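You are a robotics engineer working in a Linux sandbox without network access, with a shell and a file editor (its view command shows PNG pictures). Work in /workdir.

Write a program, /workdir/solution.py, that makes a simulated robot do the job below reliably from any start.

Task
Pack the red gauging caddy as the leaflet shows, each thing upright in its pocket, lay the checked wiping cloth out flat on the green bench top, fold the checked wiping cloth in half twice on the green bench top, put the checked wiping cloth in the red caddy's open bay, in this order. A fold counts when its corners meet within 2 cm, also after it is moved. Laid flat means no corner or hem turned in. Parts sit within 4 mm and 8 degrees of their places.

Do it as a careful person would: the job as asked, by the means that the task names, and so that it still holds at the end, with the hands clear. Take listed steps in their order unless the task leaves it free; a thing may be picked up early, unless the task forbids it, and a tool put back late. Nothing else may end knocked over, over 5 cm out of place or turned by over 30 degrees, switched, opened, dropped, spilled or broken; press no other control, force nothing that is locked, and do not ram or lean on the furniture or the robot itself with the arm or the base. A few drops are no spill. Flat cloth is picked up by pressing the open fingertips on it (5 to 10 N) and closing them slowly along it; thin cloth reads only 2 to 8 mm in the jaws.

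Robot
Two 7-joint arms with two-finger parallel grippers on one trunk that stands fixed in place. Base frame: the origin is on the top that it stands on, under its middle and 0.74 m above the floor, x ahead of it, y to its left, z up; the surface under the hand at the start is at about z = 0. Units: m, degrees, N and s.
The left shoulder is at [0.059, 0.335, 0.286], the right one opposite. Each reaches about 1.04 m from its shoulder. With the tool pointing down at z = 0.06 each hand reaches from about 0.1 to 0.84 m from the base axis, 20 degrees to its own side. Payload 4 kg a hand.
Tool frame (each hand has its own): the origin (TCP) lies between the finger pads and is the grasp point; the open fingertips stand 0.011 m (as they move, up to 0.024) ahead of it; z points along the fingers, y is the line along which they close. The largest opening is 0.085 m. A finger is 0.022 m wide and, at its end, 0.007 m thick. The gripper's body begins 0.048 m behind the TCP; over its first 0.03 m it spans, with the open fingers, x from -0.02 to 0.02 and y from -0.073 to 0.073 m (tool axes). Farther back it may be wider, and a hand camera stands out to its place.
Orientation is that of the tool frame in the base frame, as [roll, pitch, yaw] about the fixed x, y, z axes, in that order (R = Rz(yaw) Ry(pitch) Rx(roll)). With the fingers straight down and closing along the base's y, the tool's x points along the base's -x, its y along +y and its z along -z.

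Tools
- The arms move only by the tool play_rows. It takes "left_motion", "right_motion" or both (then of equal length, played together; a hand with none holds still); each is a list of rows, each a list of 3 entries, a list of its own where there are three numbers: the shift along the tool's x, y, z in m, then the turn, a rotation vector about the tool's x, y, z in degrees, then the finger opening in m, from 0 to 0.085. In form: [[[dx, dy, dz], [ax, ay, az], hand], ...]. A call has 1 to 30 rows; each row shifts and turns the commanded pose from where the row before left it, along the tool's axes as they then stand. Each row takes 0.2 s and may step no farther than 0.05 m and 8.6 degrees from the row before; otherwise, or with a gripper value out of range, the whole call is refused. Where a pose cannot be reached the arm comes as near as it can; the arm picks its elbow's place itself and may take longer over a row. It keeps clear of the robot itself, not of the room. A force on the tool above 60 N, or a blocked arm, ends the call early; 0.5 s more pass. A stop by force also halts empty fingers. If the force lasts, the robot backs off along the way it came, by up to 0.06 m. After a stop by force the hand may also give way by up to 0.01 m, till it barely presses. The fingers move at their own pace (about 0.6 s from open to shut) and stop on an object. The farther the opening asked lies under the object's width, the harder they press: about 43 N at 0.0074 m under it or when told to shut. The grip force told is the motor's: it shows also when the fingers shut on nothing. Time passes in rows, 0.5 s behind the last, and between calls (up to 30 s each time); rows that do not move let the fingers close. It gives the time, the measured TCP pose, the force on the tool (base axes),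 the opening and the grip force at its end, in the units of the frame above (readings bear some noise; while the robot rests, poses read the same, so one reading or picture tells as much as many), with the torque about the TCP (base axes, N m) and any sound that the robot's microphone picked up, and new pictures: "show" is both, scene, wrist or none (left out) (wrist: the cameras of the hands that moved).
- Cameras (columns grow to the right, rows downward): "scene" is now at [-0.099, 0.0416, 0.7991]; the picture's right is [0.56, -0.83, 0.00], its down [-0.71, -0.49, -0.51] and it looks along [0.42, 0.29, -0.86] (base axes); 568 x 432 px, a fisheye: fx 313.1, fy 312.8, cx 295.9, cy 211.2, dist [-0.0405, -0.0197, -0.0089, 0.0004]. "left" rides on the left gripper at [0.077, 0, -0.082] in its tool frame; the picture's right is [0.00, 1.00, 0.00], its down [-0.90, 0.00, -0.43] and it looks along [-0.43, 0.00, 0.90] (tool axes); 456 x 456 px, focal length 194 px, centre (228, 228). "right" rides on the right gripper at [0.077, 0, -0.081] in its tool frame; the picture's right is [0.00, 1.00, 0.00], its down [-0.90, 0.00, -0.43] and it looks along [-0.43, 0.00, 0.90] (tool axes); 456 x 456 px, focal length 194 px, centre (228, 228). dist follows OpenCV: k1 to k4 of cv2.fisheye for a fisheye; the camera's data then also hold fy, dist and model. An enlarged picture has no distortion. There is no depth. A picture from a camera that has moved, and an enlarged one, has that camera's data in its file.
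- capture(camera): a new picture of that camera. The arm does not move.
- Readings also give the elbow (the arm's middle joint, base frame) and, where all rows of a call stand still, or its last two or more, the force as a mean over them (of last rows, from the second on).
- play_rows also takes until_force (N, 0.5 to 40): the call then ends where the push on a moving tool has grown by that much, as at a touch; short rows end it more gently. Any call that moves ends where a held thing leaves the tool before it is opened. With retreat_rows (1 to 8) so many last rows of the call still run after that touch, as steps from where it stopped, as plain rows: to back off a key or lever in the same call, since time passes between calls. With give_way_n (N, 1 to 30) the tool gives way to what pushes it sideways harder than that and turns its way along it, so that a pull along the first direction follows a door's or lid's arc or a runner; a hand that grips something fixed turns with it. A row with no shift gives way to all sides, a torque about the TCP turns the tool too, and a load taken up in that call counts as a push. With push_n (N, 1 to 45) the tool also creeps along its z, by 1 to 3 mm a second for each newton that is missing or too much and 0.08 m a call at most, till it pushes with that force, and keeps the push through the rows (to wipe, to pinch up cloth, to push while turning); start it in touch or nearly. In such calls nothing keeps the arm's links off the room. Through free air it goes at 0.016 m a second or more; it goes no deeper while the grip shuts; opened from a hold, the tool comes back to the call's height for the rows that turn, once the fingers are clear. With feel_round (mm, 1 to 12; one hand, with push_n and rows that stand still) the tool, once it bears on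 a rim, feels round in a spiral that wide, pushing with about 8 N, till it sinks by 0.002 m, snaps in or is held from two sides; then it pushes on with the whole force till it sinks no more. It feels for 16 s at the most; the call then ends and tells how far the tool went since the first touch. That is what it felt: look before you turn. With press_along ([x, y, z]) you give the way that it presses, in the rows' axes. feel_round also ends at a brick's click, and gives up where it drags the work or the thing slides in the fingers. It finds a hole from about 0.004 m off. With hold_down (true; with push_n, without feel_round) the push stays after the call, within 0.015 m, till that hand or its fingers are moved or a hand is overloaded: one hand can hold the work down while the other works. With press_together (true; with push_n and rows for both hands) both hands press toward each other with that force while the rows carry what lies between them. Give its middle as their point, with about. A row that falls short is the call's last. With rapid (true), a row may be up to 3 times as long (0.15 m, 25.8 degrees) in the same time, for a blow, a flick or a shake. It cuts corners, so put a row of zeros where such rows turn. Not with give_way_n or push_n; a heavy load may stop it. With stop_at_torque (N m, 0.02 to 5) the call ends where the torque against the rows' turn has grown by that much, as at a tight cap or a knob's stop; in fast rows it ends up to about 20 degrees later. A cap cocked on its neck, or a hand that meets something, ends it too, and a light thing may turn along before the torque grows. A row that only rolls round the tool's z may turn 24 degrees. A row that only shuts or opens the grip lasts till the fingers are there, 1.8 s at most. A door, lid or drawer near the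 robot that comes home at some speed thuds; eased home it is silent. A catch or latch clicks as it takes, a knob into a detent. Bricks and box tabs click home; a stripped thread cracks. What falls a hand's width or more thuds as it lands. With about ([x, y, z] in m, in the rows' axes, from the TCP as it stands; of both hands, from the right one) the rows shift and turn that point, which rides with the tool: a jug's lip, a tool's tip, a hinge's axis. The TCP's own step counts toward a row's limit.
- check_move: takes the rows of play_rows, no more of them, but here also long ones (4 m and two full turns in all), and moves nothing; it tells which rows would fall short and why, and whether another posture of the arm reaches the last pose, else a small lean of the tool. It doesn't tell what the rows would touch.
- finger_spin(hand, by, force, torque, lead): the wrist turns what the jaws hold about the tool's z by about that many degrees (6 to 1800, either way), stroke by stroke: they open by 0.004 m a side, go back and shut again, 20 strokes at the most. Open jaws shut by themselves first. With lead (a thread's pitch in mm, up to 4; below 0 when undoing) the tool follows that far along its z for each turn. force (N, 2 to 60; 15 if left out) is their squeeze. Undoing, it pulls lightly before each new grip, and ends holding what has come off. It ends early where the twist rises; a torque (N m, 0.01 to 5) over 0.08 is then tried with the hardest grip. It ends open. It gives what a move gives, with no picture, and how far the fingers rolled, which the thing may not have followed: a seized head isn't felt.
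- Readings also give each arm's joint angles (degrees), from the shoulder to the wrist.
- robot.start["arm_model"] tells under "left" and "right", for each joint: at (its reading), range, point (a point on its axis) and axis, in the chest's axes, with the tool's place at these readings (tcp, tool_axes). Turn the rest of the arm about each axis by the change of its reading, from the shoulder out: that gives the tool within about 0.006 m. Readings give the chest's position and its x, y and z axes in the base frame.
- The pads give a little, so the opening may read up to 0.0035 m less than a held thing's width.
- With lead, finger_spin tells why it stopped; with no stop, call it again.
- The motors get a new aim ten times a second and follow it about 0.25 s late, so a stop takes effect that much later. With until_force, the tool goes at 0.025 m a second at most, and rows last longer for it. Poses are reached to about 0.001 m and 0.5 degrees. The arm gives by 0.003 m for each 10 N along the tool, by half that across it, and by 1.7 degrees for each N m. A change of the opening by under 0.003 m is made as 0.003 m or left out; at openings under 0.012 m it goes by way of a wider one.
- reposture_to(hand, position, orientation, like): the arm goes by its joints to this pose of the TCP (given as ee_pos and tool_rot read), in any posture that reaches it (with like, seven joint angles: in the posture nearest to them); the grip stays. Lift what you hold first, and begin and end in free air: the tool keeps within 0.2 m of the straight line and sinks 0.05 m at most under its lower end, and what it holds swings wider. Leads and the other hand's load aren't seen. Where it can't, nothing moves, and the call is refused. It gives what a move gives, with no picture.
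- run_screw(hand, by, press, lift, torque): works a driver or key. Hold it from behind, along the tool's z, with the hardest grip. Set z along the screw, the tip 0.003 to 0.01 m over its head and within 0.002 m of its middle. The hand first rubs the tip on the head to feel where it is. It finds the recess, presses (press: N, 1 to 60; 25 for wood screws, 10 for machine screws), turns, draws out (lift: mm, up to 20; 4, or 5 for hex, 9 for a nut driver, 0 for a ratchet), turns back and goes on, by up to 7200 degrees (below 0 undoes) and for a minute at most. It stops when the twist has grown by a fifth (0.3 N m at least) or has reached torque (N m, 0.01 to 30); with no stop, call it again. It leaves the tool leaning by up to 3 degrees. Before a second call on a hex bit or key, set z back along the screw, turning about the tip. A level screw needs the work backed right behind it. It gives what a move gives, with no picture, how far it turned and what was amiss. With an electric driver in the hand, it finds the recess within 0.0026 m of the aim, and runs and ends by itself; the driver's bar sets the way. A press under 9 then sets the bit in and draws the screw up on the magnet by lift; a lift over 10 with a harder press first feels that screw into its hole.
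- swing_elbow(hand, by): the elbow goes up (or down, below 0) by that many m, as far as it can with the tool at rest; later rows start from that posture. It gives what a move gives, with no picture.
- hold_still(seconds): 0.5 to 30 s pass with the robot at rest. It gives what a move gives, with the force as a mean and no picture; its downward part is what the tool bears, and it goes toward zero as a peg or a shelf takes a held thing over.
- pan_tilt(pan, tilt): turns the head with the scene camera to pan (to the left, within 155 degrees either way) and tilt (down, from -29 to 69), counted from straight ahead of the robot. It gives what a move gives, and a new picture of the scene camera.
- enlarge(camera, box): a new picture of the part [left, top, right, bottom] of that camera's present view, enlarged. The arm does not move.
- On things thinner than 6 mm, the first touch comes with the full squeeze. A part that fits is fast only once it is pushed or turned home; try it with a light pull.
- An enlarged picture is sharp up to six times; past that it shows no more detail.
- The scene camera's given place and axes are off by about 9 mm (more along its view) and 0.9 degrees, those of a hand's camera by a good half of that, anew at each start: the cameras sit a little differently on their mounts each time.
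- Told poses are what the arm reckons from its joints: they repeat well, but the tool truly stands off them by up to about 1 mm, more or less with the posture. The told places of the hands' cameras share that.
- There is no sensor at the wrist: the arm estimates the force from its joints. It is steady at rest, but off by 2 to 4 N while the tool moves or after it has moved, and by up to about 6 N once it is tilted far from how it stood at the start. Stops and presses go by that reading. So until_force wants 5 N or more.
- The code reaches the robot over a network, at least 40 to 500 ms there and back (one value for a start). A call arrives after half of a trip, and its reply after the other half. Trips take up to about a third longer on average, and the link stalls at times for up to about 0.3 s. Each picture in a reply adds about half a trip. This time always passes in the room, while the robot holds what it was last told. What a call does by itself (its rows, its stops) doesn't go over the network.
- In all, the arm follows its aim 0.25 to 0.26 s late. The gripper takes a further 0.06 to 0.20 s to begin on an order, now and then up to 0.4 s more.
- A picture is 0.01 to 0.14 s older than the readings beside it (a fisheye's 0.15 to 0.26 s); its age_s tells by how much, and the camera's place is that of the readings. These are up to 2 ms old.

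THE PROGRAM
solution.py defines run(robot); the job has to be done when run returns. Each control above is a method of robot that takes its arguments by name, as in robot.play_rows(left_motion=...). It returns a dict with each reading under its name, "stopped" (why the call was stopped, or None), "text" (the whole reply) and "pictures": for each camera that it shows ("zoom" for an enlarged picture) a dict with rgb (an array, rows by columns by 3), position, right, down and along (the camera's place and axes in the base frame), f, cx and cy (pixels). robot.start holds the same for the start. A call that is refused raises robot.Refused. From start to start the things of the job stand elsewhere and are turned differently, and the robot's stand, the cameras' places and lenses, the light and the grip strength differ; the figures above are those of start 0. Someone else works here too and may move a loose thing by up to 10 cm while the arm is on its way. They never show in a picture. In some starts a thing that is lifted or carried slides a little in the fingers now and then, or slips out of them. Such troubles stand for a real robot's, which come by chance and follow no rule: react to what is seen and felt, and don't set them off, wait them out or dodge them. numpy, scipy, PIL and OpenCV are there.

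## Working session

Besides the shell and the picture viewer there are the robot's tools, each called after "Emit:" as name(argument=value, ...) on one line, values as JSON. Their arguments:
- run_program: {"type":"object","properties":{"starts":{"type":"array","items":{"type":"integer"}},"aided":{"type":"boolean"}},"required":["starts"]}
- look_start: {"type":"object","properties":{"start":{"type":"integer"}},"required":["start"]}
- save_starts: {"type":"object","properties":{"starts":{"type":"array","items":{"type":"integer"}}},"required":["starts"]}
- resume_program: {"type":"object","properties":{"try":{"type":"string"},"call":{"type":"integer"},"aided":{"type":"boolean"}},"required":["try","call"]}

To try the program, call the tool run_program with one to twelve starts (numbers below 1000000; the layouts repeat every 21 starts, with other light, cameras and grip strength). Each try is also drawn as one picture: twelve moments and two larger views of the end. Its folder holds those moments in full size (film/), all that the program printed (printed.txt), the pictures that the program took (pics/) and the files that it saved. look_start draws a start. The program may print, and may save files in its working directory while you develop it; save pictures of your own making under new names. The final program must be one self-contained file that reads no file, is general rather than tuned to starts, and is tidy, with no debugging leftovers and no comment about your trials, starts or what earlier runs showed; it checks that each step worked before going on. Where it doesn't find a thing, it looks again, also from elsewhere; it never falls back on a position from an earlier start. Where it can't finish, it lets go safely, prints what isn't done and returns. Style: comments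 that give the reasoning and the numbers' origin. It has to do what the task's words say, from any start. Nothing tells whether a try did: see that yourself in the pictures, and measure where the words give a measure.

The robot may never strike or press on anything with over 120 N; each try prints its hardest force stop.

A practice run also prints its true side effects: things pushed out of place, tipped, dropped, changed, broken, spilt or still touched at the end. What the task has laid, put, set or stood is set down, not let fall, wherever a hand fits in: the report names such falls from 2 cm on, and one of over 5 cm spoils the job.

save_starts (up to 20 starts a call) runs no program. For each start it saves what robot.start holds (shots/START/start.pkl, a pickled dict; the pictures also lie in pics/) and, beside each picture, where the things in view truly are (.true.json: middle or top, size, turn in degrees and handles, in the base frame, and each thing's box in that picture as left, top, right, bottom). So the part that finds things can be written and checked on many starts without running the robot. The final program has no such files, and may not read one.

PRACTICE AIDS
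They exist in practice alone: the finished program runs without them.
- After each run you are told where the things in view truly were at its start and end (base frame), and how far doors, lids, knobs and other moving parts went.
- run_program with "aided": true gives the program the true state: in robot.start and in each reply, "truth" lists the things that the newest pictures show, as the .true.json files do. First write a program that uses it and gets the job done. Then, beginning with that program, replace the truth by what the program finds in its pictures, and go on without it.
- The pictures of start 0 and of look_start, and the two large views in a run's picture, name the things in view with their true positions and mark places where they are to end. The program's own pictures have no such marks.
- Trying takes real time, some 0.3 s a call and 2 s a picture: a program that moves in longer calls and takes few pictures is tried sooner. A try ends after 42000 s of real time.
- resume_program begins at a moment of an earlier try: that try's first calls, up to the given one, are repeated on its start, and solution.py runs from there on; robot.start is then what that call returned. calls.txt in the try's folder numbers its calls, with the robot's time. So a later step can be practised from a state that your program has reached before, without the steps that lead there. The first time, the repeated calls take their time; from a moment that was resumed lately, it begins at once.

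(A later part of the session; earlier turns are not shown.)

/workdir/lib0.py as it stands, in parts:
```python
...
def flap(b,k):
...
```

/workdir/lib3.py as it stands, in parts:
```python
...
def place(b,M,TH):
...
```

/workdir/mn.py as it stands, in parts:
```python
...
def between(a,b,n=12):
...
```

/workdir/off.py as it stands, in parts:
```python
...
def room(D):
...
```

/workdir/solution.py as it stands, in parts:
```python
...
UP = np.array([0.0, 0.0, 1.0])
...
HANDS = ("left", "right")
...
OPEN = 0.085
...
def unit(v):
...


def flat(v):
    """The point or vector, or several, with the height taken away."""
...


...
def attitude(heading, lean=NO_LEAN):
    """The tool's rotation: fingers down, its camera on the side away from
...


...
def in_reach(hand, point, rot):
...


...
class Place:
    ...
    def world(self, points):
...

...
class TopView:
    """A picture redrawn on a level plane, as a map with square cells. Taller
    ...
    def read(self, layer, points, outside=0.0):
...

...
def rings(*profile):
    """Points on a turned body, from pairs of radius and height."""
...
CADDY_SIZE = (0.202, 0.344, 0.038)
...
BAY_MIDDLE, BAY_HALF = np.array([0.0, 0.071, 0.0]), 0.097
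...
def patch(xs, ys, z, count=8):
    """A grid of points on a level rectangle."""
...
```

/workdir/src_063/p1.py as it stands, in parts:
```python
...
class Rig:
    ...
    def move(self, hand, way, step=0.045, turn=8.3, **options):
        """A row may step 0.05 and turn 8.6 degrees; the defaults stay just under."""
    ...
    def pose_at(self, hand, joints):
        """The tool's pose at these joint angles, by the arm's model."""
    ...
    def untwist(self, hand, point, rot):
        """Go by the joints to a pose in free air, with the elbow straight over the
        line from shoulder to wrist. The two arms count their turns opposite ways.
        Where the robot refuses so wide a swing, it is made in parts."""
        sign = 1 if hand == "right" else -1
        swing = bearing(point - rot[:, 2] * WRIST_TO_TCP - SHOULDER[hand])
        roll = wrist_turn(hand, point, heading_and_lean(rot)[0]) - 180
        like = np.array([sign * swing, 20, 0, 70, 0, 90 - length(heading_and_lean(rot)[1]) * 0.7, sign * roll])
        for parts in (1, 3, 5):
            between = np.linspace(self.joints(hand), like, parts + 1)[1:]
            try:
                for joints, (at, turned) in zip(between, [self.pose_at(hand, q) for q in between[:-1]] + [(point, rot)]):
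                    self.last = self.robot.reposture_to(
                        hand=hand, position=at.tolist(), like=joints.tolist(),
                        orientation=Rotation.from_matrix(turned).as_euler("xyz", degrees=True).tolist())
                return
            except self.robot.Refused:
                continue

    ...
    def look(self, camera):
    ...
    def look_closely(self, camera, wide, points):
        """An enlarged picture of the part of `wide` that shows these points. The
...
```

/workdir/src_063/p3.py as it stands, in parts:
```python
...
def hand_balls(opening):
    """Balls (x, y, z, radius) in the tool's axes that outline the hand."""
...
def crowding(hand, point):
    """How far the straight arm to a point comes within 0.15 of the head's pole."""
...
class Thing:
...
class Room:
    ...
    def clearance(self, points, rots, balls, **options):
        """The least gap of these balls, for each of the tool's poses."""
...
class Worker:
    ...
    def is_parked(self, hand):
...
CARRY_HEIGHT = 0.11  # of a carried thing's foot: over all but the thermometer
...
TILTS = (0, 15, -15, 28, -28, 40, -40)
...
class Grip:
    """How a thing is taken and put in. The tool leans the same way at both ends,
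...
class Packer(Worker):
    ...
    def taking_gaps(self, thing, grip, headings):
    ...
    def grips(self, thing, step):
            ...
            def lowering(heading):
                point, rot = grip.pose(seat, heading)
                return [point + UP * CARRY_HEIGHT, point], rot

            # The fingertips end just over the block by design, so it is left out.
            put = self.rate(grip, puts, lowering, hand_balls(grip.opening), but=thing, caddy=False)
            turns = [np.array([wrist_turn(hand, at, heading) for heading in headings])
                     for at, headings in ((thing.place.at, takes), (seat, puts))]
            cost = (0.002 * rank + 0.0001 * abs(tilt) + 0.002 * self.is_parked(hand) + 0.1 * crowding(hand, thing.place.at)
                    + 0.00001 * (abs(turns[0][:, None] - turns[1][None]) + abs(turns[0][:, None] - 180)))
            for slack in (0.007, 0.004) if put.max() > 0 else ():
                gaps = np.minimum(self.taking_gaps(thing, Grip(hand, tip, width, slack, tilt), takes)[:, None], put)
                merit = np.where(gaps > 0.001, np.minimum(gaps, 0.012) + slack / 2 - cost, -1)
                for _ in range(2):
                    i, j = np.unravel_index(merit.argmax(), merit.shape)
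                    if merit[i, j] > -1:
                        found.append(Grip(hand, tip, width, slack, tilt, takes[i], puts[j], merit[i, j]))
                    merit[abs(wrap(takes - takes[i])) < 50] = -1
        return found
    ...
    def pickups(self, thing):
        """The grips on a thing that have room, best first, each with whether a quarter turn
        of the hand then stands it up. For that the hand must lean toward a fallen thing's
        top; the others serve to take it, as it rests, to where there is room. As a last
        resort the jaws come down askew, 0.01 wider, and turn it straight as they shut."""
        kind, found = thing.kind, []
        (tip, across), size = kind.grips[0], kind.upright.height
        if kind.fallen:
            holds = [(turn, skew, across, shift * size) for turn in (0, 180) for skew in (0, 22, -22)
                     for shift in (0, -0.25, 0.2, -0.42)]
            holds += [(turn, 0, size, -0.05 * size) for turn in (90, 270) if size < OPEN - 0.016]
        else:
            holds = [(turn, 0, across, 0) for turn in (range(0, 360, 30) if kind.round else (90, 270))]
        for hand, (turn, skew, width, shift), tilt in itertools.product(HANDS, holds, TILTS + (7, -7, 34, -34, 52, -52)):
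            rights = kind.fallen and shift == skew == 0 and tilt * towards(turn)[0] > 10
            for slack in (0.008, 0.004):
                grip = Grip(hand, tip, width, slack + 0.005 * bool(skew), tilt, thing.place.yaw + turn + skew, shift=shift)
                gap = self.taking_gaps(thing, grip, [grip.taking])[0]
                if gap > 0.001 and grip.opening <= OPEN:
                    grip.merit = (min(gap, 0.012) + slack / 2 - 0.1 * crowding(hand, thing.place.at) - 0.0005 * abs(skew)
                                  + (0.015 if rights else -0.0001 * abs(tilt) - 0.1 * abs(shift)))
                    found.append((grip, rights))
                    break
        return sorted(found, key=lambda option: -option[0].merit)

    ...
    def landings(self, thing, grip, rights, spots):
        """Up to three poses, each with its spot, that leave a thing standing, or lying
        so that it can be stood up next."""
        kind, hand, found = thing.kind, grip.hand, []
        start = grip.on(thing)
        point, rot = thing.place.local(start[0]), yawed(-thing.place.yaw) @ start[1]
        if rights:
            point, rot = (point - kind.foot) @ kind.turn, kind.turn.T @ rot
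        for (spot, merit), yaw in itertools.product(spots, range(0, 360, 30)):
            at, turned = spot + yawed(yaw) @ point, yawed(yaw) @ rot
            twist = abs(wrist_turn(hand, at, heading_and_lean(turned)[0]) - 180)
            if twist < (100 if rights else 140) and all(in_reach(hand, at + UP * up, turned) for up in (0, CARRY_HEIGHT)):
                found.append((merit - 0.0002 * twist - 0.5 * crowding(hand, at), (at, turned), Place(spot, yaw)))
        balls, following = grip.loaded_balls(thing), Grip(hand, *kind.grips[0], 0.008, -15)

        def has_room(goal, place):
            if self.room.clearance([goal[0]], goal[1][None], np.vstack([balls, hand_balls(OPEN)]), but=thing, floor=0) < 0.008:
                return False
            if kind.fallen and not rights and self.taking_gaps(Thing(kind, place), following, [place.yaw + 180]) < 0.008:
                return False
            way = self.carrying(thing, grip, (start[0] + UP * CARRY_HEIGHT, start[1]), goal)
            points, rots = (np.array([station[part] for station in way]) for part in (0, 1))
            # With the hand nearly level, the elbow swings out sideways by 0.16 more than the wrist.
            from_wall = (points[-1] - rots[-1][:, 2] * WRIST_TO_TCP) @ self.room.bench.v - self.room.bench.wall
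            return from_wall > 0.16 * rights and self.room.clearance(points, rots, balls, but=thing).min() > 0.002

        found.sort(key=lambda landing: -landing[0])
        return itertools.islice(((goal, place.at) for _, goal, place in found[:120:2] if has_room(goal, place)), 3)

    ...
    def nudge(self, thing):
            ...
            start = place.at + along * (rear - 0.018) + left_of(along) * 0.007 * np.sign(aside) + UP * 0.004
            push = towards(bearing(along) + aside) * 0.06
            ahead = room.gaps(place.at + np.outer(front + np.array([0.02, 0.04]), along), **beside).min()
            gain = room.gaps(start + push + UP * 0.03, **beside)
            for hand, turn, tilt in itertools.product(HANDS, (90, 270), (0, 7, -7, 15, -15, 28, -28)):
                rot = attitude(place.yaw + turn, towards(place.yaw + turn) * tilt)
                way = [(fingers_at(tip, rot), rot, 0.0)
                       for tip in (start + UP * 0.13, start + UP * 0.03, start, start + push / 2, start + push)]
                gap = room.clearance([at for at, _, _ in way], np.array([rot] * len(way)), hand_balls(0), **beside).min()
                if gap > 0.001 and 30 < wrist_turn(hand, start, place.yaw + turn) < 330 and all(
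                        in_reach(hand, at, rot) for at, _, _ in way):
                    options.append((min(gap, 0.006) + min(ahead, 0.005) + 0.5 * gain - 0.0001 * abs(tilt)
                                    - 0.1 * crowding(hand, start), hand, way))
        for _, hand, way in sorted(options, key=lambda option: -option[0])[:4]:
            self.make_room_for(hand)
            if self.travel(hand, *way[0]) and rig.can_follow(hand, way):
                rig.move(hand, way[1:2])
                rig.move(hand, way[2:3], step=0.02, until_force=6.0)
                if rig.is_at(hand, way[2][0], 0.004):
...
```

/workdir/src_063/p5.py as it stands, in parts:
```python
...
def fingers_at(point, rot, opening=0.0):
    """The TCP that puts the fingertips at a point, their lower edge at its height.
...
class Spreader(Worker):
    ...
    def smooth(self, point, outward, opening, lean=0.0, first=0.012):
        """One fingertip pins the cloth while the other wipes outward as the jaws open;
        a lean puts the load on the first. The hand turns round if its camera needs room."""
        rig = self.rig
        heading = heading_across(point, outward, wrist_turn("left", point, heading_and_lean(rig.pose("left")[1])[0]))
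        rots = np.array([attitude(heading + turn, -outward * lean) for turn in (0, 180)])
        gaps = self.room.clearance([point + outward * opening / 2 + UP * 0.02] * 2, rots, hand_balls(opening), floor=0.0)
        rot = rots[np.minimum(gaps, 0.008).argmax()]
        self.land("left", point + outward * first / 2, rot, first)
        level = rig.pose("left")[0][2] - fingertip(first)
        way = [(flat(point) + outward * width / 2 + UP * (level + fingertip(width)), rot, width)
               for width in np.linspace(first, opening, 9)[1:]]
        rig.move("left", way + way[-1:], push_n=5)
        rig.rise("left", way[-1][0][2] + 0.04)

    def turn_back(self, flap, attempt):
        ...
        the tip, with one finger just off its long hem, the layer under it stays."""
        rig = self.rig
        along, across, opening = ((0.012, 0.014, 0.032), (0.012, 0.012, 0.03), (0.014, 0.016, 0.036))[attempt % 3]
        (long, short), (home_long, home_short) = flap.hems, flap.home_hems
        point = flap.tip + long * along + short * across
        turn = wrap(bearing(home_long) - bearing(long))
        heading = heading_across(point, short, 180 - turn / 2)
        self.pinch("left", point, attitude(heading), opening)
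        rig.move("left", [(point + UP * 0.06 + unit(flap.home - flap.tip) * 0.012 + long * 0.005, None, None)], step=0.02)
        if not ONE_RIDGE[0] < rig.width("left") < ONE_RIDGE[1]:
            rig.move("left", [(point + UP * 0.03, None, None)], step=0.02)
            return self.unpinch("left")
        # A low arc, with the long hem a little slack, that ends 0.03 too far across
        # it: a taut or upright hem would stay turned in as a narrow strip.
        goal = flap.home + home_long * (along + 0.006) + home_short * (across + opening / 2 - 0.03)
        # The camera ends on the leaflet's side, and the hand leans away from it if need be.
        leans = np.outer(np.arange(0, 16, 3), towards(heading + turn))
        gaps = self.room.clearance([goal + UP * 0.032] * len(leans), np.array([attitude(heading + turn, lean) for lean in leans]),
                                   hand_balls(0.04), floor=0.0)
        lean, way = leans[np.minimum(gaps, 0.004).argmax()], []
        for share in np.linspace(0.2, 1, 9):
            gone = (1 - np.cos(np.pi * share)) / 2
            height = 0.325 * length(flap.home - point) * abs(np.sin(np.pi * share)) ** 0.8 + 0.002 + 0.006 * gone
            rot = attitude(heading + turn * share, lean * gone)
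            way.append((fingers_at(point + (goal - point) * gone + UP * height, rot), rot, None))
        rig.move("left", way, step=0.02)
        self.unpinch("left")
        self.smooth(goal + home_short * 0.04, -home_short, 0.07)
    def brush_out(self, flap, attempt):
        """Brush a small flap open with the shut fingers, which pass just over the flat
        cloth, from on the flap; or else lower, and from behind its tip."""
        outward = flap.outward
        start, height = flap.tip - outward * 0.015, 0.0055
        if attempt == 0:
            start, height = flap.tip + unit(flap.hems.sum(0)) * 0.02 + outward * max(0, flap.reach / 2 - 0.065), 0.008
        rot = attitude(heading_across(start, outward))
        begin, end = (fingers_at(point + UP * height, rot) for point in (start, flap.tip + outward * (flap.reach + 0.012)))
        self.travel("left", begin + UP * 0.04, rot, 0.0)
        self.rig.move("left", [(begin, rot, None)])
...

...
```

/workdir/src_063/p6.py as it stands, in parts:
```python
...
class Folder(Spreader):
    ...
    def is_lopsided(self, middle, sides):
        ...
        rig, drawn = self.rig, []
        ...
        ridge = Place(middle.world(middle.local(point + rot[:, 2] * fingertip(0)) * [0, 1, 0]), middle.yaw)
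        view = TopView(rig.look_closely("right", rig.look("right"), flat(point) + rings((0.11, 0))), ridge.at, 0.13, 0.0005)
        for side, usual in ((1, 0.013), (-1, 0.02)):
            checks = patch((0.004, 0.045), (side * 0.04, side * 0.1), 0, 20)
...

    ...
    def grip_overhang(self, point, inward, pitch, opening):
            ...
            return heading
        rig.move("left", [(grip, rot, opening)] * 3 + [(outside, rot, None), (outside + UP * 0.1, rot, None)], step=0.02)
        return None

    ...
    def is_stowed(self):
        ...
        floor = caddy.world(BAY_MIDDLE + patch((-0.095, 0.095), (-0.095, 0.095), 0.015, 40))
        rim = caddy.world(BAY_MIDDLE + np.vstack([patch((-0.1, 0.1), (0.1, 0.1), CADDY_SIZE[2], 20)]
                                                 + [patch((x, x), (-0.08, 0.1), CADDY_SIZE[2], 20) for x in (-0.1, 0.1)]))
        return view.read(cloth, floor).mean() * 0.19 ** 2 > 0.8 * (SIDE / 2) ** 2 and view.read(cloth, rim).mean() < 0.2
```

```bash
cd /workdir; cp solution.py /tmp/before.py; cat > /tmp/wrap.py <<'EOF'
import re
def sub(f, a, b):
    s=open(f).read()
    assert s.count(a)==1,(f,a,s.count(a))
    open(f,'w').write(s.replace(a,b))
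sub('src/p1.py','''            try:
                for joints, (at, turned) in zip(between, [self.pose_at(hand, q) for q in between[:-1]] + [(point, rot)]):
''','''            poses = [self.pose_at(hand, joints) for joints in between[:-1]] + [(point, rot)]
            try:
                for joints, (at, turned) in zip(between, poses):
''')
sub('src/p3.py','''            cost = (0.002 * rank + 0.0001 * abs(tilt) + 0.002 * self.is_parked(hand) + 0.1 * crowding(hand, thing.place.at)
''','''            cost = (0.002 * rank + 0.0001 * abs(tilt) + 0.002 * self.is_parked(hand)
                    + 0.1 * crowding(hand, thing.place.at)
''')
sub('src/p3.py','''        for hand, (turn, skew, width, shift), tilt in itertools.product(HANDS, holds, TILTS + (7, -7, 34, -34, 52, -52)):
''','''        tilts = TILTS + (7, -7, 34, -34, 52, -52)
        for hand, (turn, skew, width, shift), tilt in itertools.product(HANDS, holds, tilts):
''')
sub('src/p3.py','''                grip = Grip(hand, tip, width, slack + 0.005 * bool(skew), tilt, thing.place.yaw + turn + skew, shift=shift)
''','''                grip = Grip(hand, tip, width, slack + 0.005 * bool(skew), tilt, thing.place.yaw + turn + skew,
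                            shift=shift)
''')
sub('src/p3.py','''                    grip.merit = (min(gap, 0.012) + slack / 2 - 0.1 * crowding(hand, thing.place.at) - 0.0005 * abs(skew)
''','''                    grip.merit = (min(gap, 0.012) + slack / 2 - 0.1 * crowding(hand, thing.place.at)
                                  - 0.0005 * abs(skew)
''')
sub('src/p3.py','''            if twist < (100 if rights else 140) and all(in_reach(hand, at + UP * up, turned) for up in (0, CARRY_HEIGHT)):
''','''            if twist < (100 if rights else 140) and all(in_reach(hand, at + UP * up, turned)
                                                        for up in (0, CARRY_HEIGHT)):
''')
sub('src/p3.py','''            if self.room.clearance([goal[0]], goal[1][None], np.vstack([balls, hand_balls(OPEN)]), but=thing, floor=0) < 0.008:
                return False
            if kind.fallen and not rights and self.taking_gaps(Thing(kind, place), following, [place.yaw + 180]) < 0.008:
''','''            letting_go = np.vstack([balls, hand_balls(OPEN)])
            if self.room.clearance([goal[0]], goal[1][None], letting_go, but=thing, floor=0) < 0.008:
                return False
            if (kind.fallen and not rights
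                    and self.taking_gaps(Thing(kind, place), following, [place.yaw + 180]) < 0.008):
''')
sub('src/p3.py','''                gap = room.clearance([at for at, _, _ in way], np.array([rot] * len(way)), hand_balls(0), **beside).min()
''','''                gap = room.clearance([at for at, _, _ in way], np.array([rot] * len(way)), hand_balls(0),
                                     **beside).min()
''')
sub('src/p5.py','''        gaps = self.room.clearance([point + outward * opening / 2 + UP * 0.02] * 2, rots, hand_balls(opening), floor=0.0)
''','''        over = point + outward * opening / 2 + UP * 0.02
        gaps = self.room.clearance([over, over], rots, hand_balls(opening), floor=0.0)
''')
sub('src/p5.py','''        rig.move("left", [(point + UP * 0.06 + unit(flap.home - flap.tip) * 0.012 + long * 0.005, None, None)], step=0.02)
''','''        lifted = point + UP * 0.06 + unit(flap.home - flap.tip) * 0.012 + long * 0.005
        rig.move("left", [(lifted, None, None)], step=0.02)
''')
sub('src/p5.py','''        gaps = self.room.clearance([goal + UP * 0.032] * len(leans), np.array([attitude(heading + turn, lean) for lean in leans]),
                                   hand_balls(0.04), floor=0.0)
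''','''        rots = np.array([attitude(heading + turn, lean) for lean in leans])
        gaps = self.room.clearance([goal + UP * 0.032] * len(leans), rots, hand_balls(0.04), floor=0.0)
''')
sub('src/p5.py','''        begin, end = (fingers_at(point + UP * height, rot) for point in (start, flap.tip + outward * (flap.reach + 0.012)))
''','''        beyond = flap.tip + outward * (flap.reach + 0.012)
        begin, end = (fingers_at(point + UP * height, rot) for point in (start, beyond))
''')
sub('src/p6.py','''        view = TopView(rig.look_closely("right", rig.look("right"), flat(point) + rings((0.11, 0))), ridge.at, 0.13, 0.0005)
''','''        picture = rig.look_closely("right", rig.look("right"), flat(point) + rings((0.11, 0)))
        view = TopView(picture, ridge.at, 0.13, 0.0005)
''')
sub('src/p6.py','''        rig.move("left", [(grip, rot, opening)] * 3 + [(outside, rot, None), (outside + UP * 0.1, rot, None)], step=0.02)
''','''        way_out = [(outside, rot, None), (outside + UP * 0.1, rot, None)]
        rig.move("left", [(grip, rot, opening)] * 3 + way_out, step=0.02)
''')
sub('src/p6.py','''        rim = caddy.world(BAY_MIDDLE + np.vstack([patch((-0.1, 0.1), (0.1, 0.1), CADDY_SIZE[2], 20)]
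                                                 + [patch((x, x), (-0.08, 0.1), CADDY_SIZE[2], 20) for x in (-0.1, 0.1)]))
''','''        walls = [((-0.1, 0.1), (0.1, 0.1)), ((-0.1, -0.1), (-0.08, 0.1)), ((0.1, 0.1), (-0.08, 0.1))]
        rim = caddy.world(BAY_MIDDLE + np.vstack([patch(xs, ys, CADDY_SIZE[2], 20) for xs, ys in walls]))
''')
EOF
python /tmp/wrap.py; python mk2.py; python lint.py; diff /tmp/before.py solution.py | wc -l; sed -n 78,140p src/p5.py; sed -n 715,736p src/p3.py
```

```text
unused def run
undefined set()
2501 lines; >120: []
['red, green, blue = np.moveaxis(np.log(rgb), -1, 0)', 'logs = np.log(rgb + 5)', 'was, tried = self.last_seen.get(kind, self.patches()[0]), []', 'if len(tried) < 4 and all(length(point - other) > 0.06 for other in tried):', 'tried.append(point)', '"""From over the measured thing to its pocket. False where it must be tried anew."""']
83
                      step=0.01, turn=5, push_n=7)
        self.rig.rise("left", height + 0.055)

    def smooth(self, point, outward, opening, lean=0.0, first=0.012):
        """One fingertip pins the cloth while the other wipes outward as the jaws open;
        a lean puts the load on the first. The hand turns round if its camera needs room."""
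        rig = self.rig
        heading = heading_across(point, outward, wrist_turn("left", point, heading_and_lean(rig.pose("left")[1])[0]))
        rots = np.array([attitude(heading + turn, -outward * lean) for turn in (0, 180)])
        over = point + outward * opening / 2 + UP * 0.02
        gaps = self.room.clearance([over, over], rots, hand_balls(opening), floor=0.0)
        rot = rots[np.minimum(gaps, 0.008).argmax()]
        self.land("left", point + outward * first / 2, rot, first)
        level = rig.pose("left")[0][2] - fingertip(first)
        way = [(flat(point) + outward * width / 2 + UP * (level + fingertip(width)), rot, width)
               for width in np.linspace(first, opening, 9)[1:]]
        rig.move("left", way + way[-1:], push_n=5)
        rig.rise("left", way[-1][0][2] + 0.04)

    def turn_back(self, flap, attempt):
        """Pinch a large flap up by its tip and lay it back where it belongs. So near
        the tip, with one finger just off its long hem, the layer under it stays."""
        rig = self.rig
        along, across, opening = ((0.012, 0.014, 0.032), (0.012, 0.012, 0.03), (0.014, 0.016, 0.036))[attempt % 3]
        (long, short), (home_long, home_short) = flap.hems, flap.home_hems
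        point = flap.tip + long * along + short * across
        turn = wrap(bearing(home_long) - bearing(long))
        heading = heading_across(point, short, 180 - turn / 2)
        self.pinch("left", point, attitude(heading), opening)
        lifted = point + UP * 0.06 + unit(flap.home - flap.tip) * 0.012 + long * 0.005
        rig.move("left", [(lifted, None, None)], step=0.02)
        if not ONE_RIDGE[0] < rig.width("left") < ONE_RIDGE[1]:
            rig.move("left", [(point + UP * 0.03, None, None)], step=0.02)
            return self.unpinch("left")
        # A low arc, with the long hem a little slack, that ends 0.03 too far across
        # it: a taut or upright hem would stay turned in as a narrow strip.
        goal = flap.home + home_long * (along + 0.006) + home_short * (across + opening / 2 - 0.03)
        # The camera ends on the leaflet's side, and the hand leans away from it if need be.
        leans = np.outer(np.arange(0, 16, 3), towards(heading + turn))
        rots = np.array([attitude(heading + turn, lean) for lean in leans])
        gaps = self.room.clearance([goal + UP * 0.032] * len(leans), rots, hand_balls(0.04), floor=0.0)
        lean, way = leans[np.minimum(gaps, 0.004).argmax()], []
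        for share in np.linspace(0.2, 1, 9):
            gone = (1 - np.cos(np.pi * share)) / 2
            height = 0.325 * length(flap.home - point) * abs(np.sin(np.pi * share)) ** 0.8 + 0.002 + 0.006 * gone
            rot = attitude(heading + turn * share, lean * gone)
            way.append((fingers_at(point + (goal - point) * gone + UP * height, rot), rot, None))
        rig.move("left", way, step=0.02)
        self.unpinch("left")
        self.smooth(goal + home_short * 0.04, -home_short, 0.07)

    def brush_out(self, flap, attempt):
        """Brush a small flap open with the shut fingers, which pass just over the flat
        cloth, from on the flap; or else lower, and from behind its tip."""
        outward = flap.outward
        start, height = flap.tip - outward * 0.015, 0.0055
        if attempt == 0:
            start, height = flap.tip + unit(flap.hems.sum(0)) * 0.02 + outward * max(0, flap.reach / 2 - 0.065), 0.008
        rot = attitude(heading_across(start, outward))
        beyond = flap.tip + outward * (flap.reach + 0.012)
        begin, end = (fingers_at(point + UP * height, rot) for point in (start, beyond))
        self.travel("left", begin + UP * 0.04, rot, 0.0)
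        self.rig.move("left", [(begin, rot, None)])
        """The grips on a thing that have room, best first, each with whether a quarter turn
        of the hand then stands it up. For that the hand must lean toward a fallen thing's
        top; the others serve to take it, as it rests, to where there is room. As a last
        resort the jaws come down askew, 0.01 wider, and turn it straight as they shut."""
        kind, found = thing.kind, []
        (tip, across), size = kind.grips[0], kind.upright.height
        if kind.fallen:
            holds = [(turn, skew, across, shift * size) for turn in (0, 180) for skew in (0, 22, -22)
                     for shift in (0, -0.25, 0.2, -0.42)]
            holds += [(turn, 0, size, -0.05 * size) for turn in (90, 270) if size < OPEN - 0.016]
        else:
            holds = [(turn, 0, across, 0) for turn in (range(0, 360, 30) if kind.round else (90, 270))]
        tilts = TILTS + (7, -7, 34, -34, 52, -52)
        for hand, (turn, skew, width, shift), tilt in itertools.product(HANDS, holds, tilts):
            rights = kind.fallen and shift == skew == 0 and tilt * towards(turn)[0] > 10
            for slack in (0.008, 0.004):
                grip = Grip(hand, tip, width, slack + 0.005 * bool(skew), tilt, thing.place.yaw + turn + skew,
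                            shift=shift)
                gap = self.taking_gaps(thing, grip, [grip.taking])[0]
                if gap > 0.001 and grip.opening <= OPEN:
                    grip.merit = (min(gap, 0.012) + slack / 2 - 0.1 * crowding(hand, thing.place.at)
                                  - 0.0005 * abs(skew)
```

```bash
cd /workdir; cp -r src src_064; cp solution.py final_064.py
```

```text
(no output)
```

Emit:
run_program(starts=[213,214,215,216,217,218,219,220,221,222,223,224], aided=false)

```text
start 213: the program ran to its end; ended at 631 s after 310 calls; force stops 0; side effects: none; picture: runs/064_start213/film.png
truly, at the start (base frame, m): dip bottle middle [0.304, -0.063, 0.048], turned -113.0 degrees; dip bottle middle [0.218, 0.13, 0.048], turned -125.0 degrees; dip tape middle [0.037, 0.139, 0.032], turned -177.0 degrees; water paste tub middle [0.141, 0.252, 0.026], turned 17.0 degrees; fuel paste tub middle [0.138, 0.121, 0.029], turned -154.0 degrees; dip weight middle [0.044, 0.22, 0.044], turned -148.0 degrees; safety torch middle [0.1, 0.076, 0.048], turned -163.0 degrees; cased thermometer middle [0.117, -0.018, 0.072], turned -135.0 degrees; checked wiping cloth middle [0.477, 0.625, 0.004], its own corners [[0.435, 0.665, 0.002], [0.263, 0.569, 0.014], [0.568, 0.613, 0.002], [0.687, 0.668, 0.001]], 69% lying open; green bench top top [0.403, 0.304, 0.0], turned -135.0 degrees; red caddy's open bay top [0.218, 0.425, 0.004], turned -135.0 degrees; leaflet middle [0.479, 0.175, 0.133], turned -135.0 degrees; gauging caddy middle [0.269, 0.375, 0.019], turned -135.0 degrees
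truly, at the end (base frame, m): dip bottle middle [0.411, 0.327, 0.056], turned -53.0 degrees; dip bottle middle [0.368, 0.284, 0.056], turned -66.0 degrees; dip tape middle [0.31, 0.231, 0.04], turned -135.0 degrees; water paste tub middle [0.361, 0.382, 0.034], turned 121.0 degrees; fuel paste tub middle [0.324, 0.345, 0.037], turned -94.0 degrees; dip weight middle [0.288, 0.316, 0.052], turned 17.0 degrees; safety torch middle [0.26, 0.284, 0.056], turned -106.0 degrees; cased thermometer middle [0.317, 0.283, 0.076], turned -59.0 degrees; checked wiping cloth middle [0.221, 0.424, 0.009], its own corners [[0.327, 0.427, 0.005], [0.319, 0.432, 0.012], [0.331, 0.428, 0.008], [0.33, 0.43, 0.007]], 26% lying open; green bench top top [0.403, 0.304, 0.0], turned -135.0 degrees; red caddy's open bay top [0.219, 0.425, 0.004], turned -135.0 degrees
The job is done.

start 214: the program ran to its end; ended at 480 s after 309 calls; force stops 0; side effects: none; picture: runs/064_start214/film.png
truly, at the start (base frame, m): dip bottle middle [0.115, 0.092, 0.048], turned 76.0 degrees; dip bottle middle [0.188, 0.162, 0.048], turned 27.0 degrees; dip tape middle [-0.004, 0.152, 0.032], turned -93.0 degrees; water paste tub middle [0.192, -0.087, 0.026], turned 45.0 degrees; fuel paste tub middle [0.182, 0.045, 0.029], turned -81.0 degrees; dip weight middle [0.28, 0.075, 0.044], turned 96.0 degrees; safety torch middle [0.114, 0.245, 0.048], turned 115.0 degrees; cased thermometer middle [0.117, -0.018, 0.072], turned -135.0 degrees; checked wiping cloth middle [0.536, 0.587, 0.004], its own corners [[0.488, 0.621, 0.002], [0.333, 0.5, 0.014], [0.628, 0.589, 0.002], [0.737, 0.661, 0.001]], 70% lying open; green bench top top [0.403, 0.304, 0.0], turned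 -135.0 degrees; red caddy's open bay top [0.218, 0.425, 0.004], turned -135.0 degrees; leaflet middle [0.548, 0.133, 0.133], turned -139.0 degrees; gauging caddy middle [0.269, 0.375, 0.019], turned -135.0 degrees
truly, at the end (base frame, m): dip bottle middle [0.412, 0.329, 0.056], turned 152.0 degrees; dip bottle middle [0.368, 0.285, 0.056], turned 102.0 degrees; dip tape middle [0.309, 0.232, 0.04], turned -135.0 degrees; water paste tub middle [0.361, 0.382, 0.034], turned 121.0 degrees; fuel paste tub middle [0.324, 0.346, 0.037], turned 54.0 degrees; dip weight middle [0.287, 0.317, 0.052], turned 171.0 degrees; safety torch middle [0.261, 0.284, 0.056], turned -169.0 degrees; cased thermometer middle [0.316, 0.284, 0.076], turned -59.0 degrees; checked wiping cloth middle [0.219, 0.425, 0.009], its own corners [[0.323, 0.428, 0.005], [0.321, 0.438, 0.01], [0.332, 0.434, 0.008], [0.327, 0.433, 0.007]], 27% lying open; green bench top top [0.403, 0.304, 0.0], turned -135.0 degrees; red caddy's open bay top [0.218, 0.425, 0.004], turned -135.0 degrees
The job is done.

start 215: the program ran to its end; ended at 552 s after 317 calls; force stops 0; side effects: none; picture: runs/064_start215/film.png
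truly, at the start (base frame, m): dip bottle middle [0.047, 0.226, 0.048], turned 64.0 degrees; dip bottle middle [0.147, 0.234, 0.048], turned -48.0 degrees; dip tape middle [0.094, 0.08, 0.032], turned 100.0 degrees; water paste tub middle [0.1, 0.177, 0.026], turned -28.0 degrees; fuel paste tub middle [0.273, 0.131, 0.029], turned 75.0 degrees; dip weight middle [0.194, 0.18, 0.044], turned -113.0 degrees; safety torch middle [0.227, 0.012, 0.048], turned -49.0 degrees; cased thermometer middle [0.117, -0.018, 0.072], turned -135.0 degrees; checked wiping cloth middle [0.508, 0.621, 0.004], its own corners [[0.455, 0.645, 0.002], [0.327, 0.494, 0.014], [0.597, 0.643, 0.002], [0.69, 0.735, 0.001]], 69% lying open; green bench top top [0.403, 0.304, 0.0], turned -135.0 degrees; red caddy's open bay top [0.218, 0.425, 0.004], turned -135.0 degrees; leaflet middle [0.581, 0.189, 0.133], turned -135.0 degrees; gauging caddy middle [0.269, 0.375, 0.019], turned -135.0 degrees
truly, at the end (base frame, m): dip bottle middle [0.368, 0.284, 0.056], turned 33.0 degrees; dip bottle middle [0.412, 0.328, 0.056], turned -3.0 degrees; dip tape middle [0.31, 0.232, 0.04], turned 45.0 degrees; water paste tub middle [0.361, 0.382, 0.034], turned 122.0 degrees; fuel paste tub middle [0.324, 0.345, 0.037], turned 180.0 degrees; dip weight middle [0.288, 0.316, 0.052], turned -53.0 degrees; safety torch middle [0.261, 0.284, 0.056], turned 41.0 degrees; cased thermometer middle [0.316, 0.283, 0.076], turned -60.0 degrees; checked wiping cloth middle [0.22, 0.427, 0.009], its own corners [[0.323, 0.428, 0.005], [0.323, 0.426, 0.012], [0.334, 0.423, 0.007], [0.329, 0.43, 0.007]], 27% lying open; green bench top top [0.403, 0.304, 0.0], turned -135.0 degrees; red caddy's open bay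 top [0.218, 0.425, 0.004], turned -135.0 degrees
The job is done.

start 216: the program ran to its end; ended at 468 s after 299 calls; force stops 0; side effects: none; picture: runs/064_start216/film.png
truly, at the start (base frame, m): dip bottle middle [0.204, 0.124, 0.048], turned 69.0 degrees; dip bottle middle [0.159, 0.046, 0.048], turned 145.0 degrees; dip tape middle [0.285, 0.028, 0.032], turned -54.0 degrees; water paste tub middle [0.351, -0.095, 0.026], turned 108.0 degrees; fuel paste tub middle [0.225, 0.205, 0.029], turned 98.0 degrees; dip weight middle [0.274, 0.163, 0.044], turned 10.0 degrees; safety torch middle [0.1, 0.141, 0.048], turned 146.0 degrees; cased thermometer middle [0.117, -0.018, 0.072], turned -135.0 degrees; checked wiping cloth middle [0.489, 0.629, 0.004], its own corners [[0.451, 0.673, 0.002], [0.271, 0.594, 0.014], [0.578, 0.61, 0.002], [0.702, 0.651, 0.001]], 69% lying open; green bench top top [0.403, 0.304, 0.0], turned -135.0 degrees; red caddy's open bay top [0.218, 0.425, 0.004], turned -135.0 degrees; leaflet middle [0.533, 0.155, 0.133], turned -134.0 degrees; gauging caddy middle [0.269, 0.375, 0.019], turned -135.0 degrees
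truly, at the end (base frame, m): dip bottle middle [0.368, 0.285, 0.056], turned 114.0 degrees; dip bottle middle [0.411, 0.329, 0.056], turned -140.0 degrees; dip tape middle [0.31, 0.232, 0.04], turned 45.0 degrees; water paste tub middle [0.36, 0.383, 0.034], turned 168.0 degrees; fuel paste tub middle [0.323, 0.345, 0.037], turned -157.0 degrees; dip weight middle [0.287, 0.317, 0.052], turned 55.0 degrees; safety torch middle [0.261, 0.285, 0.056], turned -109.0 degrees; cased thermometer middle [0.316, 0.284, 0.076], turned -60.0 degrees; checked wiping cloth middle [0.22, 0.424, 0.009], its own corners [[0.324, 0.427, 0.005], [0.32, 0.434, 0.011], [0.331, 0.429, 0.008], [0.327, 0.431, 0.006]], 26% lying open; green bench top top [0.403, 0.304, 0.0], turned -135.0 degrees; red caddy's open bay top [0.218, 0.425, 0.004], turned -135.0 degrees
The job is done.

start 217: the program ran to its end; ended at 560 s after 335 calls; force stops 0; side effects: none; picture: runs/064_start217/film.png
truly, at the start (base frame, m): dip bottle middle [0.259, -0.035, 0.048], turned -109.0 degrees; dip bottle middle [0.255, 0.146, 0.048], turned -64.0 degrees; dip tape middle [0.148, 0.112, 0.032], turned 62.0 degrees; water paste tub middle [0.146, 0.254, 0.026], turned 67.0 degrees; fuel paste tub middle [0.168, -0.101, 0.029], turned 146.0 degrees; dip weight middle [0.194, 0.207, 0.044], turned -14.0 degrees; safety torch middle [0.089, 0.192, 0.048], turned 79.0 degrees; cased thermometer middle [0.117, -0.018, 0.072], turned -135.0 degrees; checked wiping cloth middle [0.55, 0.611, 0.004], its own corners [[0.509, 0.653, 0.002], [0.335, 0.559, 0.014], [0.64, 0.598, 0.002], [0.76, 0.651, 0.001]], 70% lying open; green bench top top [0.403, 0.304, 0.0], turned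 -135.0 degrees; red caddy's open bay top [0.218, 0.425, 0.004], turned -135.0 degrees; leaflet middle [0.484, 0.115, 0.133], turned -130.0 degrees; gauging caddy middle [0.269, 0.375, 0.019], turned -135.0 degrees
truly, at the end (base frame, m): dip bottle middle [0.368, 0.284, 0.056], turned -64.0 degrees; dip bottle middle [0.412, 0.327, 0.056], turned -19.0 degrees; dip tape middle [0.309, 0.232, 0.04], turned 45.0 degrees; water paste tub middle [0.361, 0.382, 0.034], turned 172.0 degrees; fuel paste tub middle [0.324, 0.344, 0.037], turned -65.0 degrees; dip weight middle [0.287, 0.317, 0.052], turned 31.0 degrees; safety torch middle [0.26, 0.285, 0.056], turned -176.0 degrees; cased thermometer middle [0.316, 0.283, 0.076], turned -60.0 degrees; checked wiping cloth middle [0.225, 0.425, 0.009], its own corners [[0.331, 0.425, 0.005], [0.325, 0.433, 0.01], [0.336, 0.427, 0.006], [0.334, 0.433, 0.005]], 27% lying open; green bench top top [0.403, 0.304, 0.0], turned -135.0 degrees; red caddy's open bay top [0.219, 0.425, 0.004], turned -135.0 degrees
The job is done.

start 218: the program ran to its end; ended at 582 s after 313 calls; force stops 0; side effects: none; picture: runs/064_start218/film.png
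truly, at the start (base frame, m): dip bottle middle [0.221, -0.088, 0.048], turned 107.0 degrees; dip bottle middle [0.236, 0.177, 0.048], turned -45.0 degrees; dip tape middle [0.093, 0.098, 0.032], turned -76.0 degrees; water paste tub middle [0.053, 0.197, 0.026], turned 164.0 degrees; fuel paste tub middle [0.167, 0.083, 0.029], turned 156.0 degrees; dip weight middle [0.187, 0.143, 0.044], turned -135.0 degrees; safety torch middle [0.299, 0.118, 0.048], turned 141.0 degrees; cased thermometer middle [0.117, -0.018, 0.072], turned -135.0 degrees; checked wiping cloth middle [0.547, 0.611, 0.004], its own corners [[0.497, 0.641, 0.002], [0.351, 0.508, 0.014], [0.639, 0.62, 0.002], [0.742, 0.7, 0.001]], 70% lying open; green bench top top [0.403, 0.304, 0.0], turned -135.0 degrees; red caddy's open bay top [0.218, 0.425, 0.004], turned -135.0 degrees; leaflet middle [0.462, 0.079, 0.133], turned -138.0 degrees; gauging caddy middle [0.269, 0.375, 0.019], turned -135.0 degrees
truly, at the end (base frame, m): dip bottle middle [0.412, 0.328, 0.056], turned -177.0 degrees; dip bottle middle [0.367, 0.284, 0.056], turned -1.0 degrees; dip tape middle [0.31, 0.231, 0.04], turned -134.0 degrees; water paste tub middle [0.361, 0.382, 0.034], turned -48.0 degrees; fuel paste tub middle [0.324, 0.345, 0.037], turned -71.0 degrees; dip weight middle [0.287, 0.316, 0.052], turned -75.0 degrees; safety torch middle [0.261, 0.284, 0.056], turned 171.0 degrees; cased thermometer middle [0.316, 0.283, 0.076], turned -61.0 degrees; checked wiping cloth middle [0.223, 0.422, 0.009], its own corners [[0.324, 0.427, 0.005], [0.323, 0.421, 0.014], [0.336, 0.417, 0.005], [0.331, 0.429, 0.006]], 27% lying open; green bench top top [0.403, 0.304, 0.0], turned -135.0 degrees; red caddy's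 open bay top [0.218, 0.425, 0.004], turned -135.0 degrees
The job is done.

start 219: the program ran to its end; ended at 500 s after 307 calls; force stops 0; side effects: none; picture: runs/064_start219/film.png
truly, at the start (base frame, m): dip bottle middle [0.007, 0.202, 0.048], turned -155.0 degrees; dip bottle middle [0.208, -0.056, 0.048], turned -107.0 degrees; dip tape middle [0.125, 0.231, 0.032], turned -72.0 degrees; water paste tub middle [0.319, 0.081, 0.026], turned 177.0 degrees; fuel paste tub middle [0.17, 0.057, 0.029], turned 134.0 degrees; dip weight middle [0.199, 0.149, 0.044], turned -12.0 degrees; safety torch middle [0.236, 0.208, 0.048], turned -141.0 degrees; cased thermometer middle [0.117, -0.018, 0.072], turned -135.0 degrees; checked wiping cloth middle [0.549, 0.588, 0.004], its own corners [[0.504, 0.626, 0.002], [0.34, 0.516, 0.014], [0.641, 0.584, 0.002], [0.755, 0.648, 0.001]], 69% lying open; green bench top top [0.403, 0.304, 0.0], turned -135.0 degrees; red caddy's open bay top [0.218, 0.425, 0.004], turned -135.0 degrees; gauging caddy middle [0.269, 0.375, 0.019], turned -135.0 degrees; leaflet middle [0.598, 0.18, 0.133], turned -131.0 degrees
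truly, at the end (base frame, m): dip bottle middle [0.368, 0.284, 0.056], turned -95.0 degrees; dip bottle middle [0.411, 0.328, 0.056], turned -32.0 degrees; dip tape middle [0.31, 0.232, 0.04], turned -135.0 degrees; water paste tub middle [0.361, 0.382, 0.034], turned -138.0 degrees; fuel paste tub middle [0.324, 0.345, 0.037], turned -90.0 degrees; dip weight middle [0.288, 0.316, 0.052], turned 64.0 degrees; safety torch middle [0.26, 0.284, 0.056], turned -81.0 degrees; cased thermometer middle [0.316, 0.283, 0.076], turned -60.0 degrees; checked wiping cloth middle [0.219, 0.424, 0.009], its own corners [[0.325, 0.425, 0.005], [0.317, 0.431, 0.012], [0.33, 0.427, 0.008], [0.328, 0.427, 0.007]], 26% lying open; green bench top top [0.403, 0.304, 0.0], turned -135.0 degrees; red caddy's open bay top [0.218, 0.425, 0.004], turned -135.0 degrees
The job is done.

start 220: the program ran to its end; ended at 556 s after 305 calls; force stops 0; side effects: none; picture: runs/064_start220/film.png
truly, at the start (base frame, m): dip bottle middle [0.269, 0.095, 0.048], turned -19.0 degrees; dip bottle middle [0.373, 0.004, 0.048], turned 37.0 degrees; dip tape middle [0.277, -0.058, 0.032], turned -68.0 degrees; water paste tub middle [0.203, -0.002, 0.026], turned -106.0 degrees; fuel paste tub middle [-0.005, 0.275, 0.029], turned -99.0 degrees; dip weight middle [0.139, 0.119, 0.044], turned -71.0 degrees; safety torch middle [0.228, 0.157, 0.048], turned -1.0 degrees; cased thermometer middle [0.117, -0.018, 0.072], turned -135.0 degrees; checked wiping cloth middle [0.543, 0.649, 0.004], its own corners [[0.5, 0.689, 0.002], [0.33, 0.588, 0.014], [0.634, 0.639, 0.002], [0.752, 0.697, 0.001]], 69% lying open; green bench top top [0.403, 0.304, 0.0], turned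 -135.0 degrees; red caddy's open bay top [0.218, 0.425, 0.004], turned -135.0 degrees; leaflet middle [0.549, 0.217, 0.133], turned -139.0 degrees; gauging caddy middle [0.269, 0.375, 0.019], turned -135.0 degrees
truly, at the end (base frame, m): dip bottle middle [0.412, 0.328, 0.056], turned 26.0 degrees; dip bottle middle [0.368, 0.284, 0.056], turned 67.0 degrees; dip tape middle [0.31, 0.232, 0.04], turned 45.0 degrees; water paste tub middle [0.361, 0.382, 0.034], turned -32.0 degrees; fuel paste tub middle [0.324, 0.346, 0.037], turned 110.0 degrees; dip weight middle [0.288, 0.317, 0.052], turned 4.0 degrees; safety torch middle [0.261, 0.284, 0.056], turned 74.0 degrees; cased thermometer middle [0.316, 0.284, 0.076], turned -60.0 degrees; checked wiping cloth middle [0.221, 0.426, 0.009], its own corners [[0.327, 0.428, 0.005], [0.318, 0.438, 0.012], [0.332, 0.431, 0.007], [0.331, 0.435, 0.006]], 27% lying open; green bench top top [0.403, 0.304, 0.0], turned -135.0 degrees; red caddy's open bay top [0.218, 0.425, 0.004], turned -135.0 degrees
The job is done.

start 221: the program ran to its end; ended at 616 s after 333 calls; force stops 0; side effects: none; picture: runs/064_start221/film.png
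truly, at the start (base frame, m): dip bottle middle [0.293, 0.136, 0.048], turned 113.0 degrees; dip bottle middle [0.033, 0.1, 0.048], turned -54.0 degrees; dip tape middle [0.269, 0.01, 0.032], turned 86.0 degrees; water paste tub middle [0.119, 0.221, 0.026], turned -74.0 degrees; fuel paste tub middle [0.194, 0.11, 0.029], turned 120.0 degrees; dip weight middle [0.218, 0.171, 0.044], turned 165.0 degrees; safety torch middle [0.227, -0.073, 0.048], turned 21.0 degrees; cased thermometer middle [0.117, -0.018, 0.072], turned -135.0 degrees; checked wiping cloth middle [0.553, 0.616, 0.004], its own corners [[0.51, 0.656, 0.002], [0.341, 0.554, 0.014], [0.644, 0.607, 0.002], [0.761, 0.666, 0.001]], 69% lying open; green bench top top [0.403, 0.304, 0.0], turned -135.0 degrees; red caddy's open bay top [0.218, 0.425, 0.004], turned -135.0 degrees; leaflet middle [0.563, 0.16, 0.133], turned -132.0 degrees; gauging caddy middle [0.269, 0.375, 0.019], turned -135.0 degrees
truly, at the end (base frame, m): dip bottle middle [0.412, 0.328, 0.056], turned 158.0 degrees; dip bottle middle [0.368, 0.283, 0.056], turned 37.0 degrees; dip tape middle [0.31, 0.231, 0.04], turned 45.0 degrees; water paste tub middle [0.36, 0.382, 0.034], turned 65.0 degrees; fuel paste tub middle [0.325, 0.345, 0.037], turned 178.0 degrees; dip weight middle [0.288, 0.317, 0.052], turned -135.0 degrees; safety torch middle [0.26, 0.284, 0.056], turned 112.0 degrees; cased thermometer middle [0.317, 0.284, 0.076], turned -57.0 degrees; checked wiping cloth middle [0.226, 0.424, 0.009], its own corners [[0.332, 0.421, 0.005], [0.326, 0.423, 0.011], [0.335, 0.416, 0.006], [0.334, 0.428, 0.005]], 27% lying open; green bench top top [0.403, 0.304, 0.0], turned -135.0 degrees; red caddy's open bay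 top [0.219, 0.425, 0.004], turned -135.0 degrees
The job is done.

start 222: the program ran to its end; ended at 496 s after 308 calls; force stops 0; side effects: none; picture: runs/064_start222/film.png
truly, at the start (base frame, m): dip bottle middle [0.404, -0.063, 0.048], turned 123.0 degrees; dip bottle middle [0.175, 0.047, 0.048], turned -69.0 degrees; dip tape middle [0.319, 0.089, 0.032], turned -109.0 degrees; water paste tub middle [0.264, -0.077, 0.026], turned 173.0 degrees; fuel paste tub middle [0.094, 0.24, 0.029], turned -76.0 degrees; dip weight middle [0.136, 0.152, 0.044], turned -63.0 degrees; safety torch middle [0.227, 0.179, 0.048], turned 124.0 degrees; cased thermometer middle [0.117, -0.018, 0.072], turned -135.0 degrees; checked wiping cloth middle [0.521, 0.656, 0.004], its own corners [[0.482, 0.7, 0.002], [0.303, 0.618, 0.014], [0.61, 0.639, 0.002], [0.733, 0.682, 0.001]], 69% lying open; green bench top top [0.403, 0.304, 0.0], turned -135.0 degrees; red caddy's open bay top [0.218, 0.425, 0.004], turned -135.0 degrees; leaflet middle [0.553, 0.225, 0.133], turned -133.0 degrees; gauging caddy middle [0.269, 0.375, 0.019], turned -135.0 degrees
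truly, at the end (base frame, m): dip bottle middle [0.368, 0.284, 0.056], turned 168.0 degrees; dip bottle middle [0.411, 0.328, 0.056], turned -9.0 degrees; dip tape middle [0.31, 0.233, 0.04], turned -135.0 degrees; water paste tub middle [0.36, 0.381, 0.034], turned -111.0 degrees; fuel paste tub middle [0.325, 0.345, 0.037], turned -151.0 degrees; dip weight middle [0.287, 0.317, 0.052], turned -78.0 degrees; safety torch middle [0.261, 0.284, 0.056], turned 124.0 degrees; cased thermometer middle [0.316, 0.284, 0.076], turned -150.0 degrees; checked wiping cloth middle [0.219, 0.424, 0.009], its own corners [[0.323, 0.427, 0.005], [0.317, 0.434, 0.012], [0.331, 0.429, 0.008], [0.326, 0.431, 0.007]], 26% lying open; green bench top top [0.403, 0.304, 0.0], turned -135.0 degrees; red caddy's open bay top [0.218, 0.425, 0.004], turned -135.0 degrees
The job is done.

start 223: the program ran to its end; ended at 525 s after 302 calls; force stops 0; side effects: none; picture: runs/064_start223/film.png
truly, at the start (base frame, m): dip bottle middle [0.343, -0.045, 0.048], turned 13.0 degrees; dip bottle middle [0.17, 0.125, 0.048], turned 94.0 degrees; dip tape middle [0.158, 0.255, 0.032], turned 46.0 degrees; water paste tub middle [0.269, 0.145, 0.026], turned -164.0 degrees; fuel paste tub middle [0.109, 0.199, 0.029], turned -40.0 degrees; dip weight middle [0.272, 0.014, 0.044], turned -14.0 degrees; safety torch middle [0.233, 0.207, 0.048], turned -128.0 degrees; cased thermometer middle [0.117, -0.018, 0.072], turned -135.0 degrees; checked wiping cloth middle [0.525, 0.609, 0.004], its own corners [[0.493, 0.657, 0.002], [0.304, 0.601, 0.014], [0.611, 0.578, 0.002], [0.739, 0.605, 0.001]], 69% lying open; green bench top top [0.403, 0.304, 0.0],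 turned -135.0 degrees; red caddy's open bay top [0.218, 0.425, 0.004], turned -135.0 degrees; leaflet middle [0.563, 0.187, 0.133], turned -125.0 degrees; gauging caddy middle [0.269, 0.375, 0.019], turned -135.0 degrees
truly, at the end (base frame, m): dip bottle middle [0.412, 0.328, 0.056], turned 58.0 degrees; dip bottle middle [0.368, 0.284, 0.056], turned -176.0 degrees; dip tape middle [0.31, 0.232, 0.04], turned 45.0 degrees; water paste tub middle [0.36, 0.382, 0.034], turned -119.0 degrees; fuel paste tub middle [0.324, 0.346, 0.037], turned 94.0 degrees; dip weight middle [0.287, 0.317, 0.052], turned 46.0 degrees; safety torch middle [0.26, 0.285, 0.056], turned -68.0 degrees; cased thermometer middle [0.315, 0.283, 0.076], turned -60.0 degrees; checked wiping cloth middle [0.22, 0.43, 0.011], its own corners [[0.324, 0.427, 0.005], [0.316, 0.432, 0.012], [0.33, 0.427, 0.007], [0.329, 0.429, 0.006]], 25% lying open; green bench top top [0.403, 0.304, 0.0], turned -135.0 degrees; red caddy's open bay top [0.219, 0.425, 0.004], turned -135.0 degrees
The job is done.

start 224: the program ran to its end; ended at 526 s after 302 calls; force stops 0; side effects: none; picture: runs/064_start224/film.png
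truly, at the start (base frame, m): dip bottle middle [0.239, 0.181, 0.048], turned -25.0 degrees; dip bottle middle [0.107, 0.249, 0.048], turned -29.0 degrees; dip tape middle [0.019, 0.093, 0.032], turned -107.0 degrees; water paste tub middle [0.205, 0.087, 0.026], turned -116.0 degrees; fuel paste tub middle [0.031, 0.182, 0.029], turned -144.0 degrees; dip weight middle [0.282, 0.131, 0.044], turned -162.0 degrees; safety torch middle [0.266, -0.054, 0.048], turned 46.0 degrees; cased thermometer middle [0.117, -0.018, 0.072], turned -135.0 degrees; checked wiping cloth middle [0.525, 0.646, 0.004], its own corners [[0.478, 0.68, 0.002], [0.321, 0.561, 0.014], [0.617, 0.647, 0.002], [0.727, 0.718, 0.001]], 69% lying open; green bench top top [0.403, 0.304, 0.0], turned -135.0 degrees; red caddy's open bay top [0.218, 0.425, 0.004], turned -135.0 degrees; leaflet middle [0.593, 0.222, 0.133], turned -128.0 degrees; gauging caddy middle [0.269, 0.375, 0.019], turned -135.0 degrees
truly, at the end (base frame, m): dip bottle middle [0.411, 0.328, 0.056], turned 20.0 degrees; dip bottle middle [0.368, 0.285, 0.056], turned -46.0 degrees; dip tape middle [0.31, 0.233, 0.04], turned -135.0 degrees; water paste tub middle [0.36, 0.382, 0.034], turned -56.0 degrees; fuel paste tub middle [0.324, 0.345, 0.037], turned -8.0 degrees; dip weight middle [0.287, 0.317, 0.052], turned -117.0 degrees; safety torch middle [0.261, 0.284, 0.056], turned 135.0 degrees; cased thermometer middle [0.316, 0.283, 0.076], turned -60.0 degrees; checked wiping cloth middle [0.222, 0.425, 0.009], its own corners [[0.328, 0.427, 0.005], [0.321, 0.431, 0.011], [0.333, 0.426, 0.007], [0.332, 0.43, 0.007]], 26% lying open; green bench top top [0.403, 0.304, 0.0], turned -135.0 degrees; red caddy's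 open bay top [0.218, 0.425, 0.004], turned -135.0 degrees
The job is done.
```

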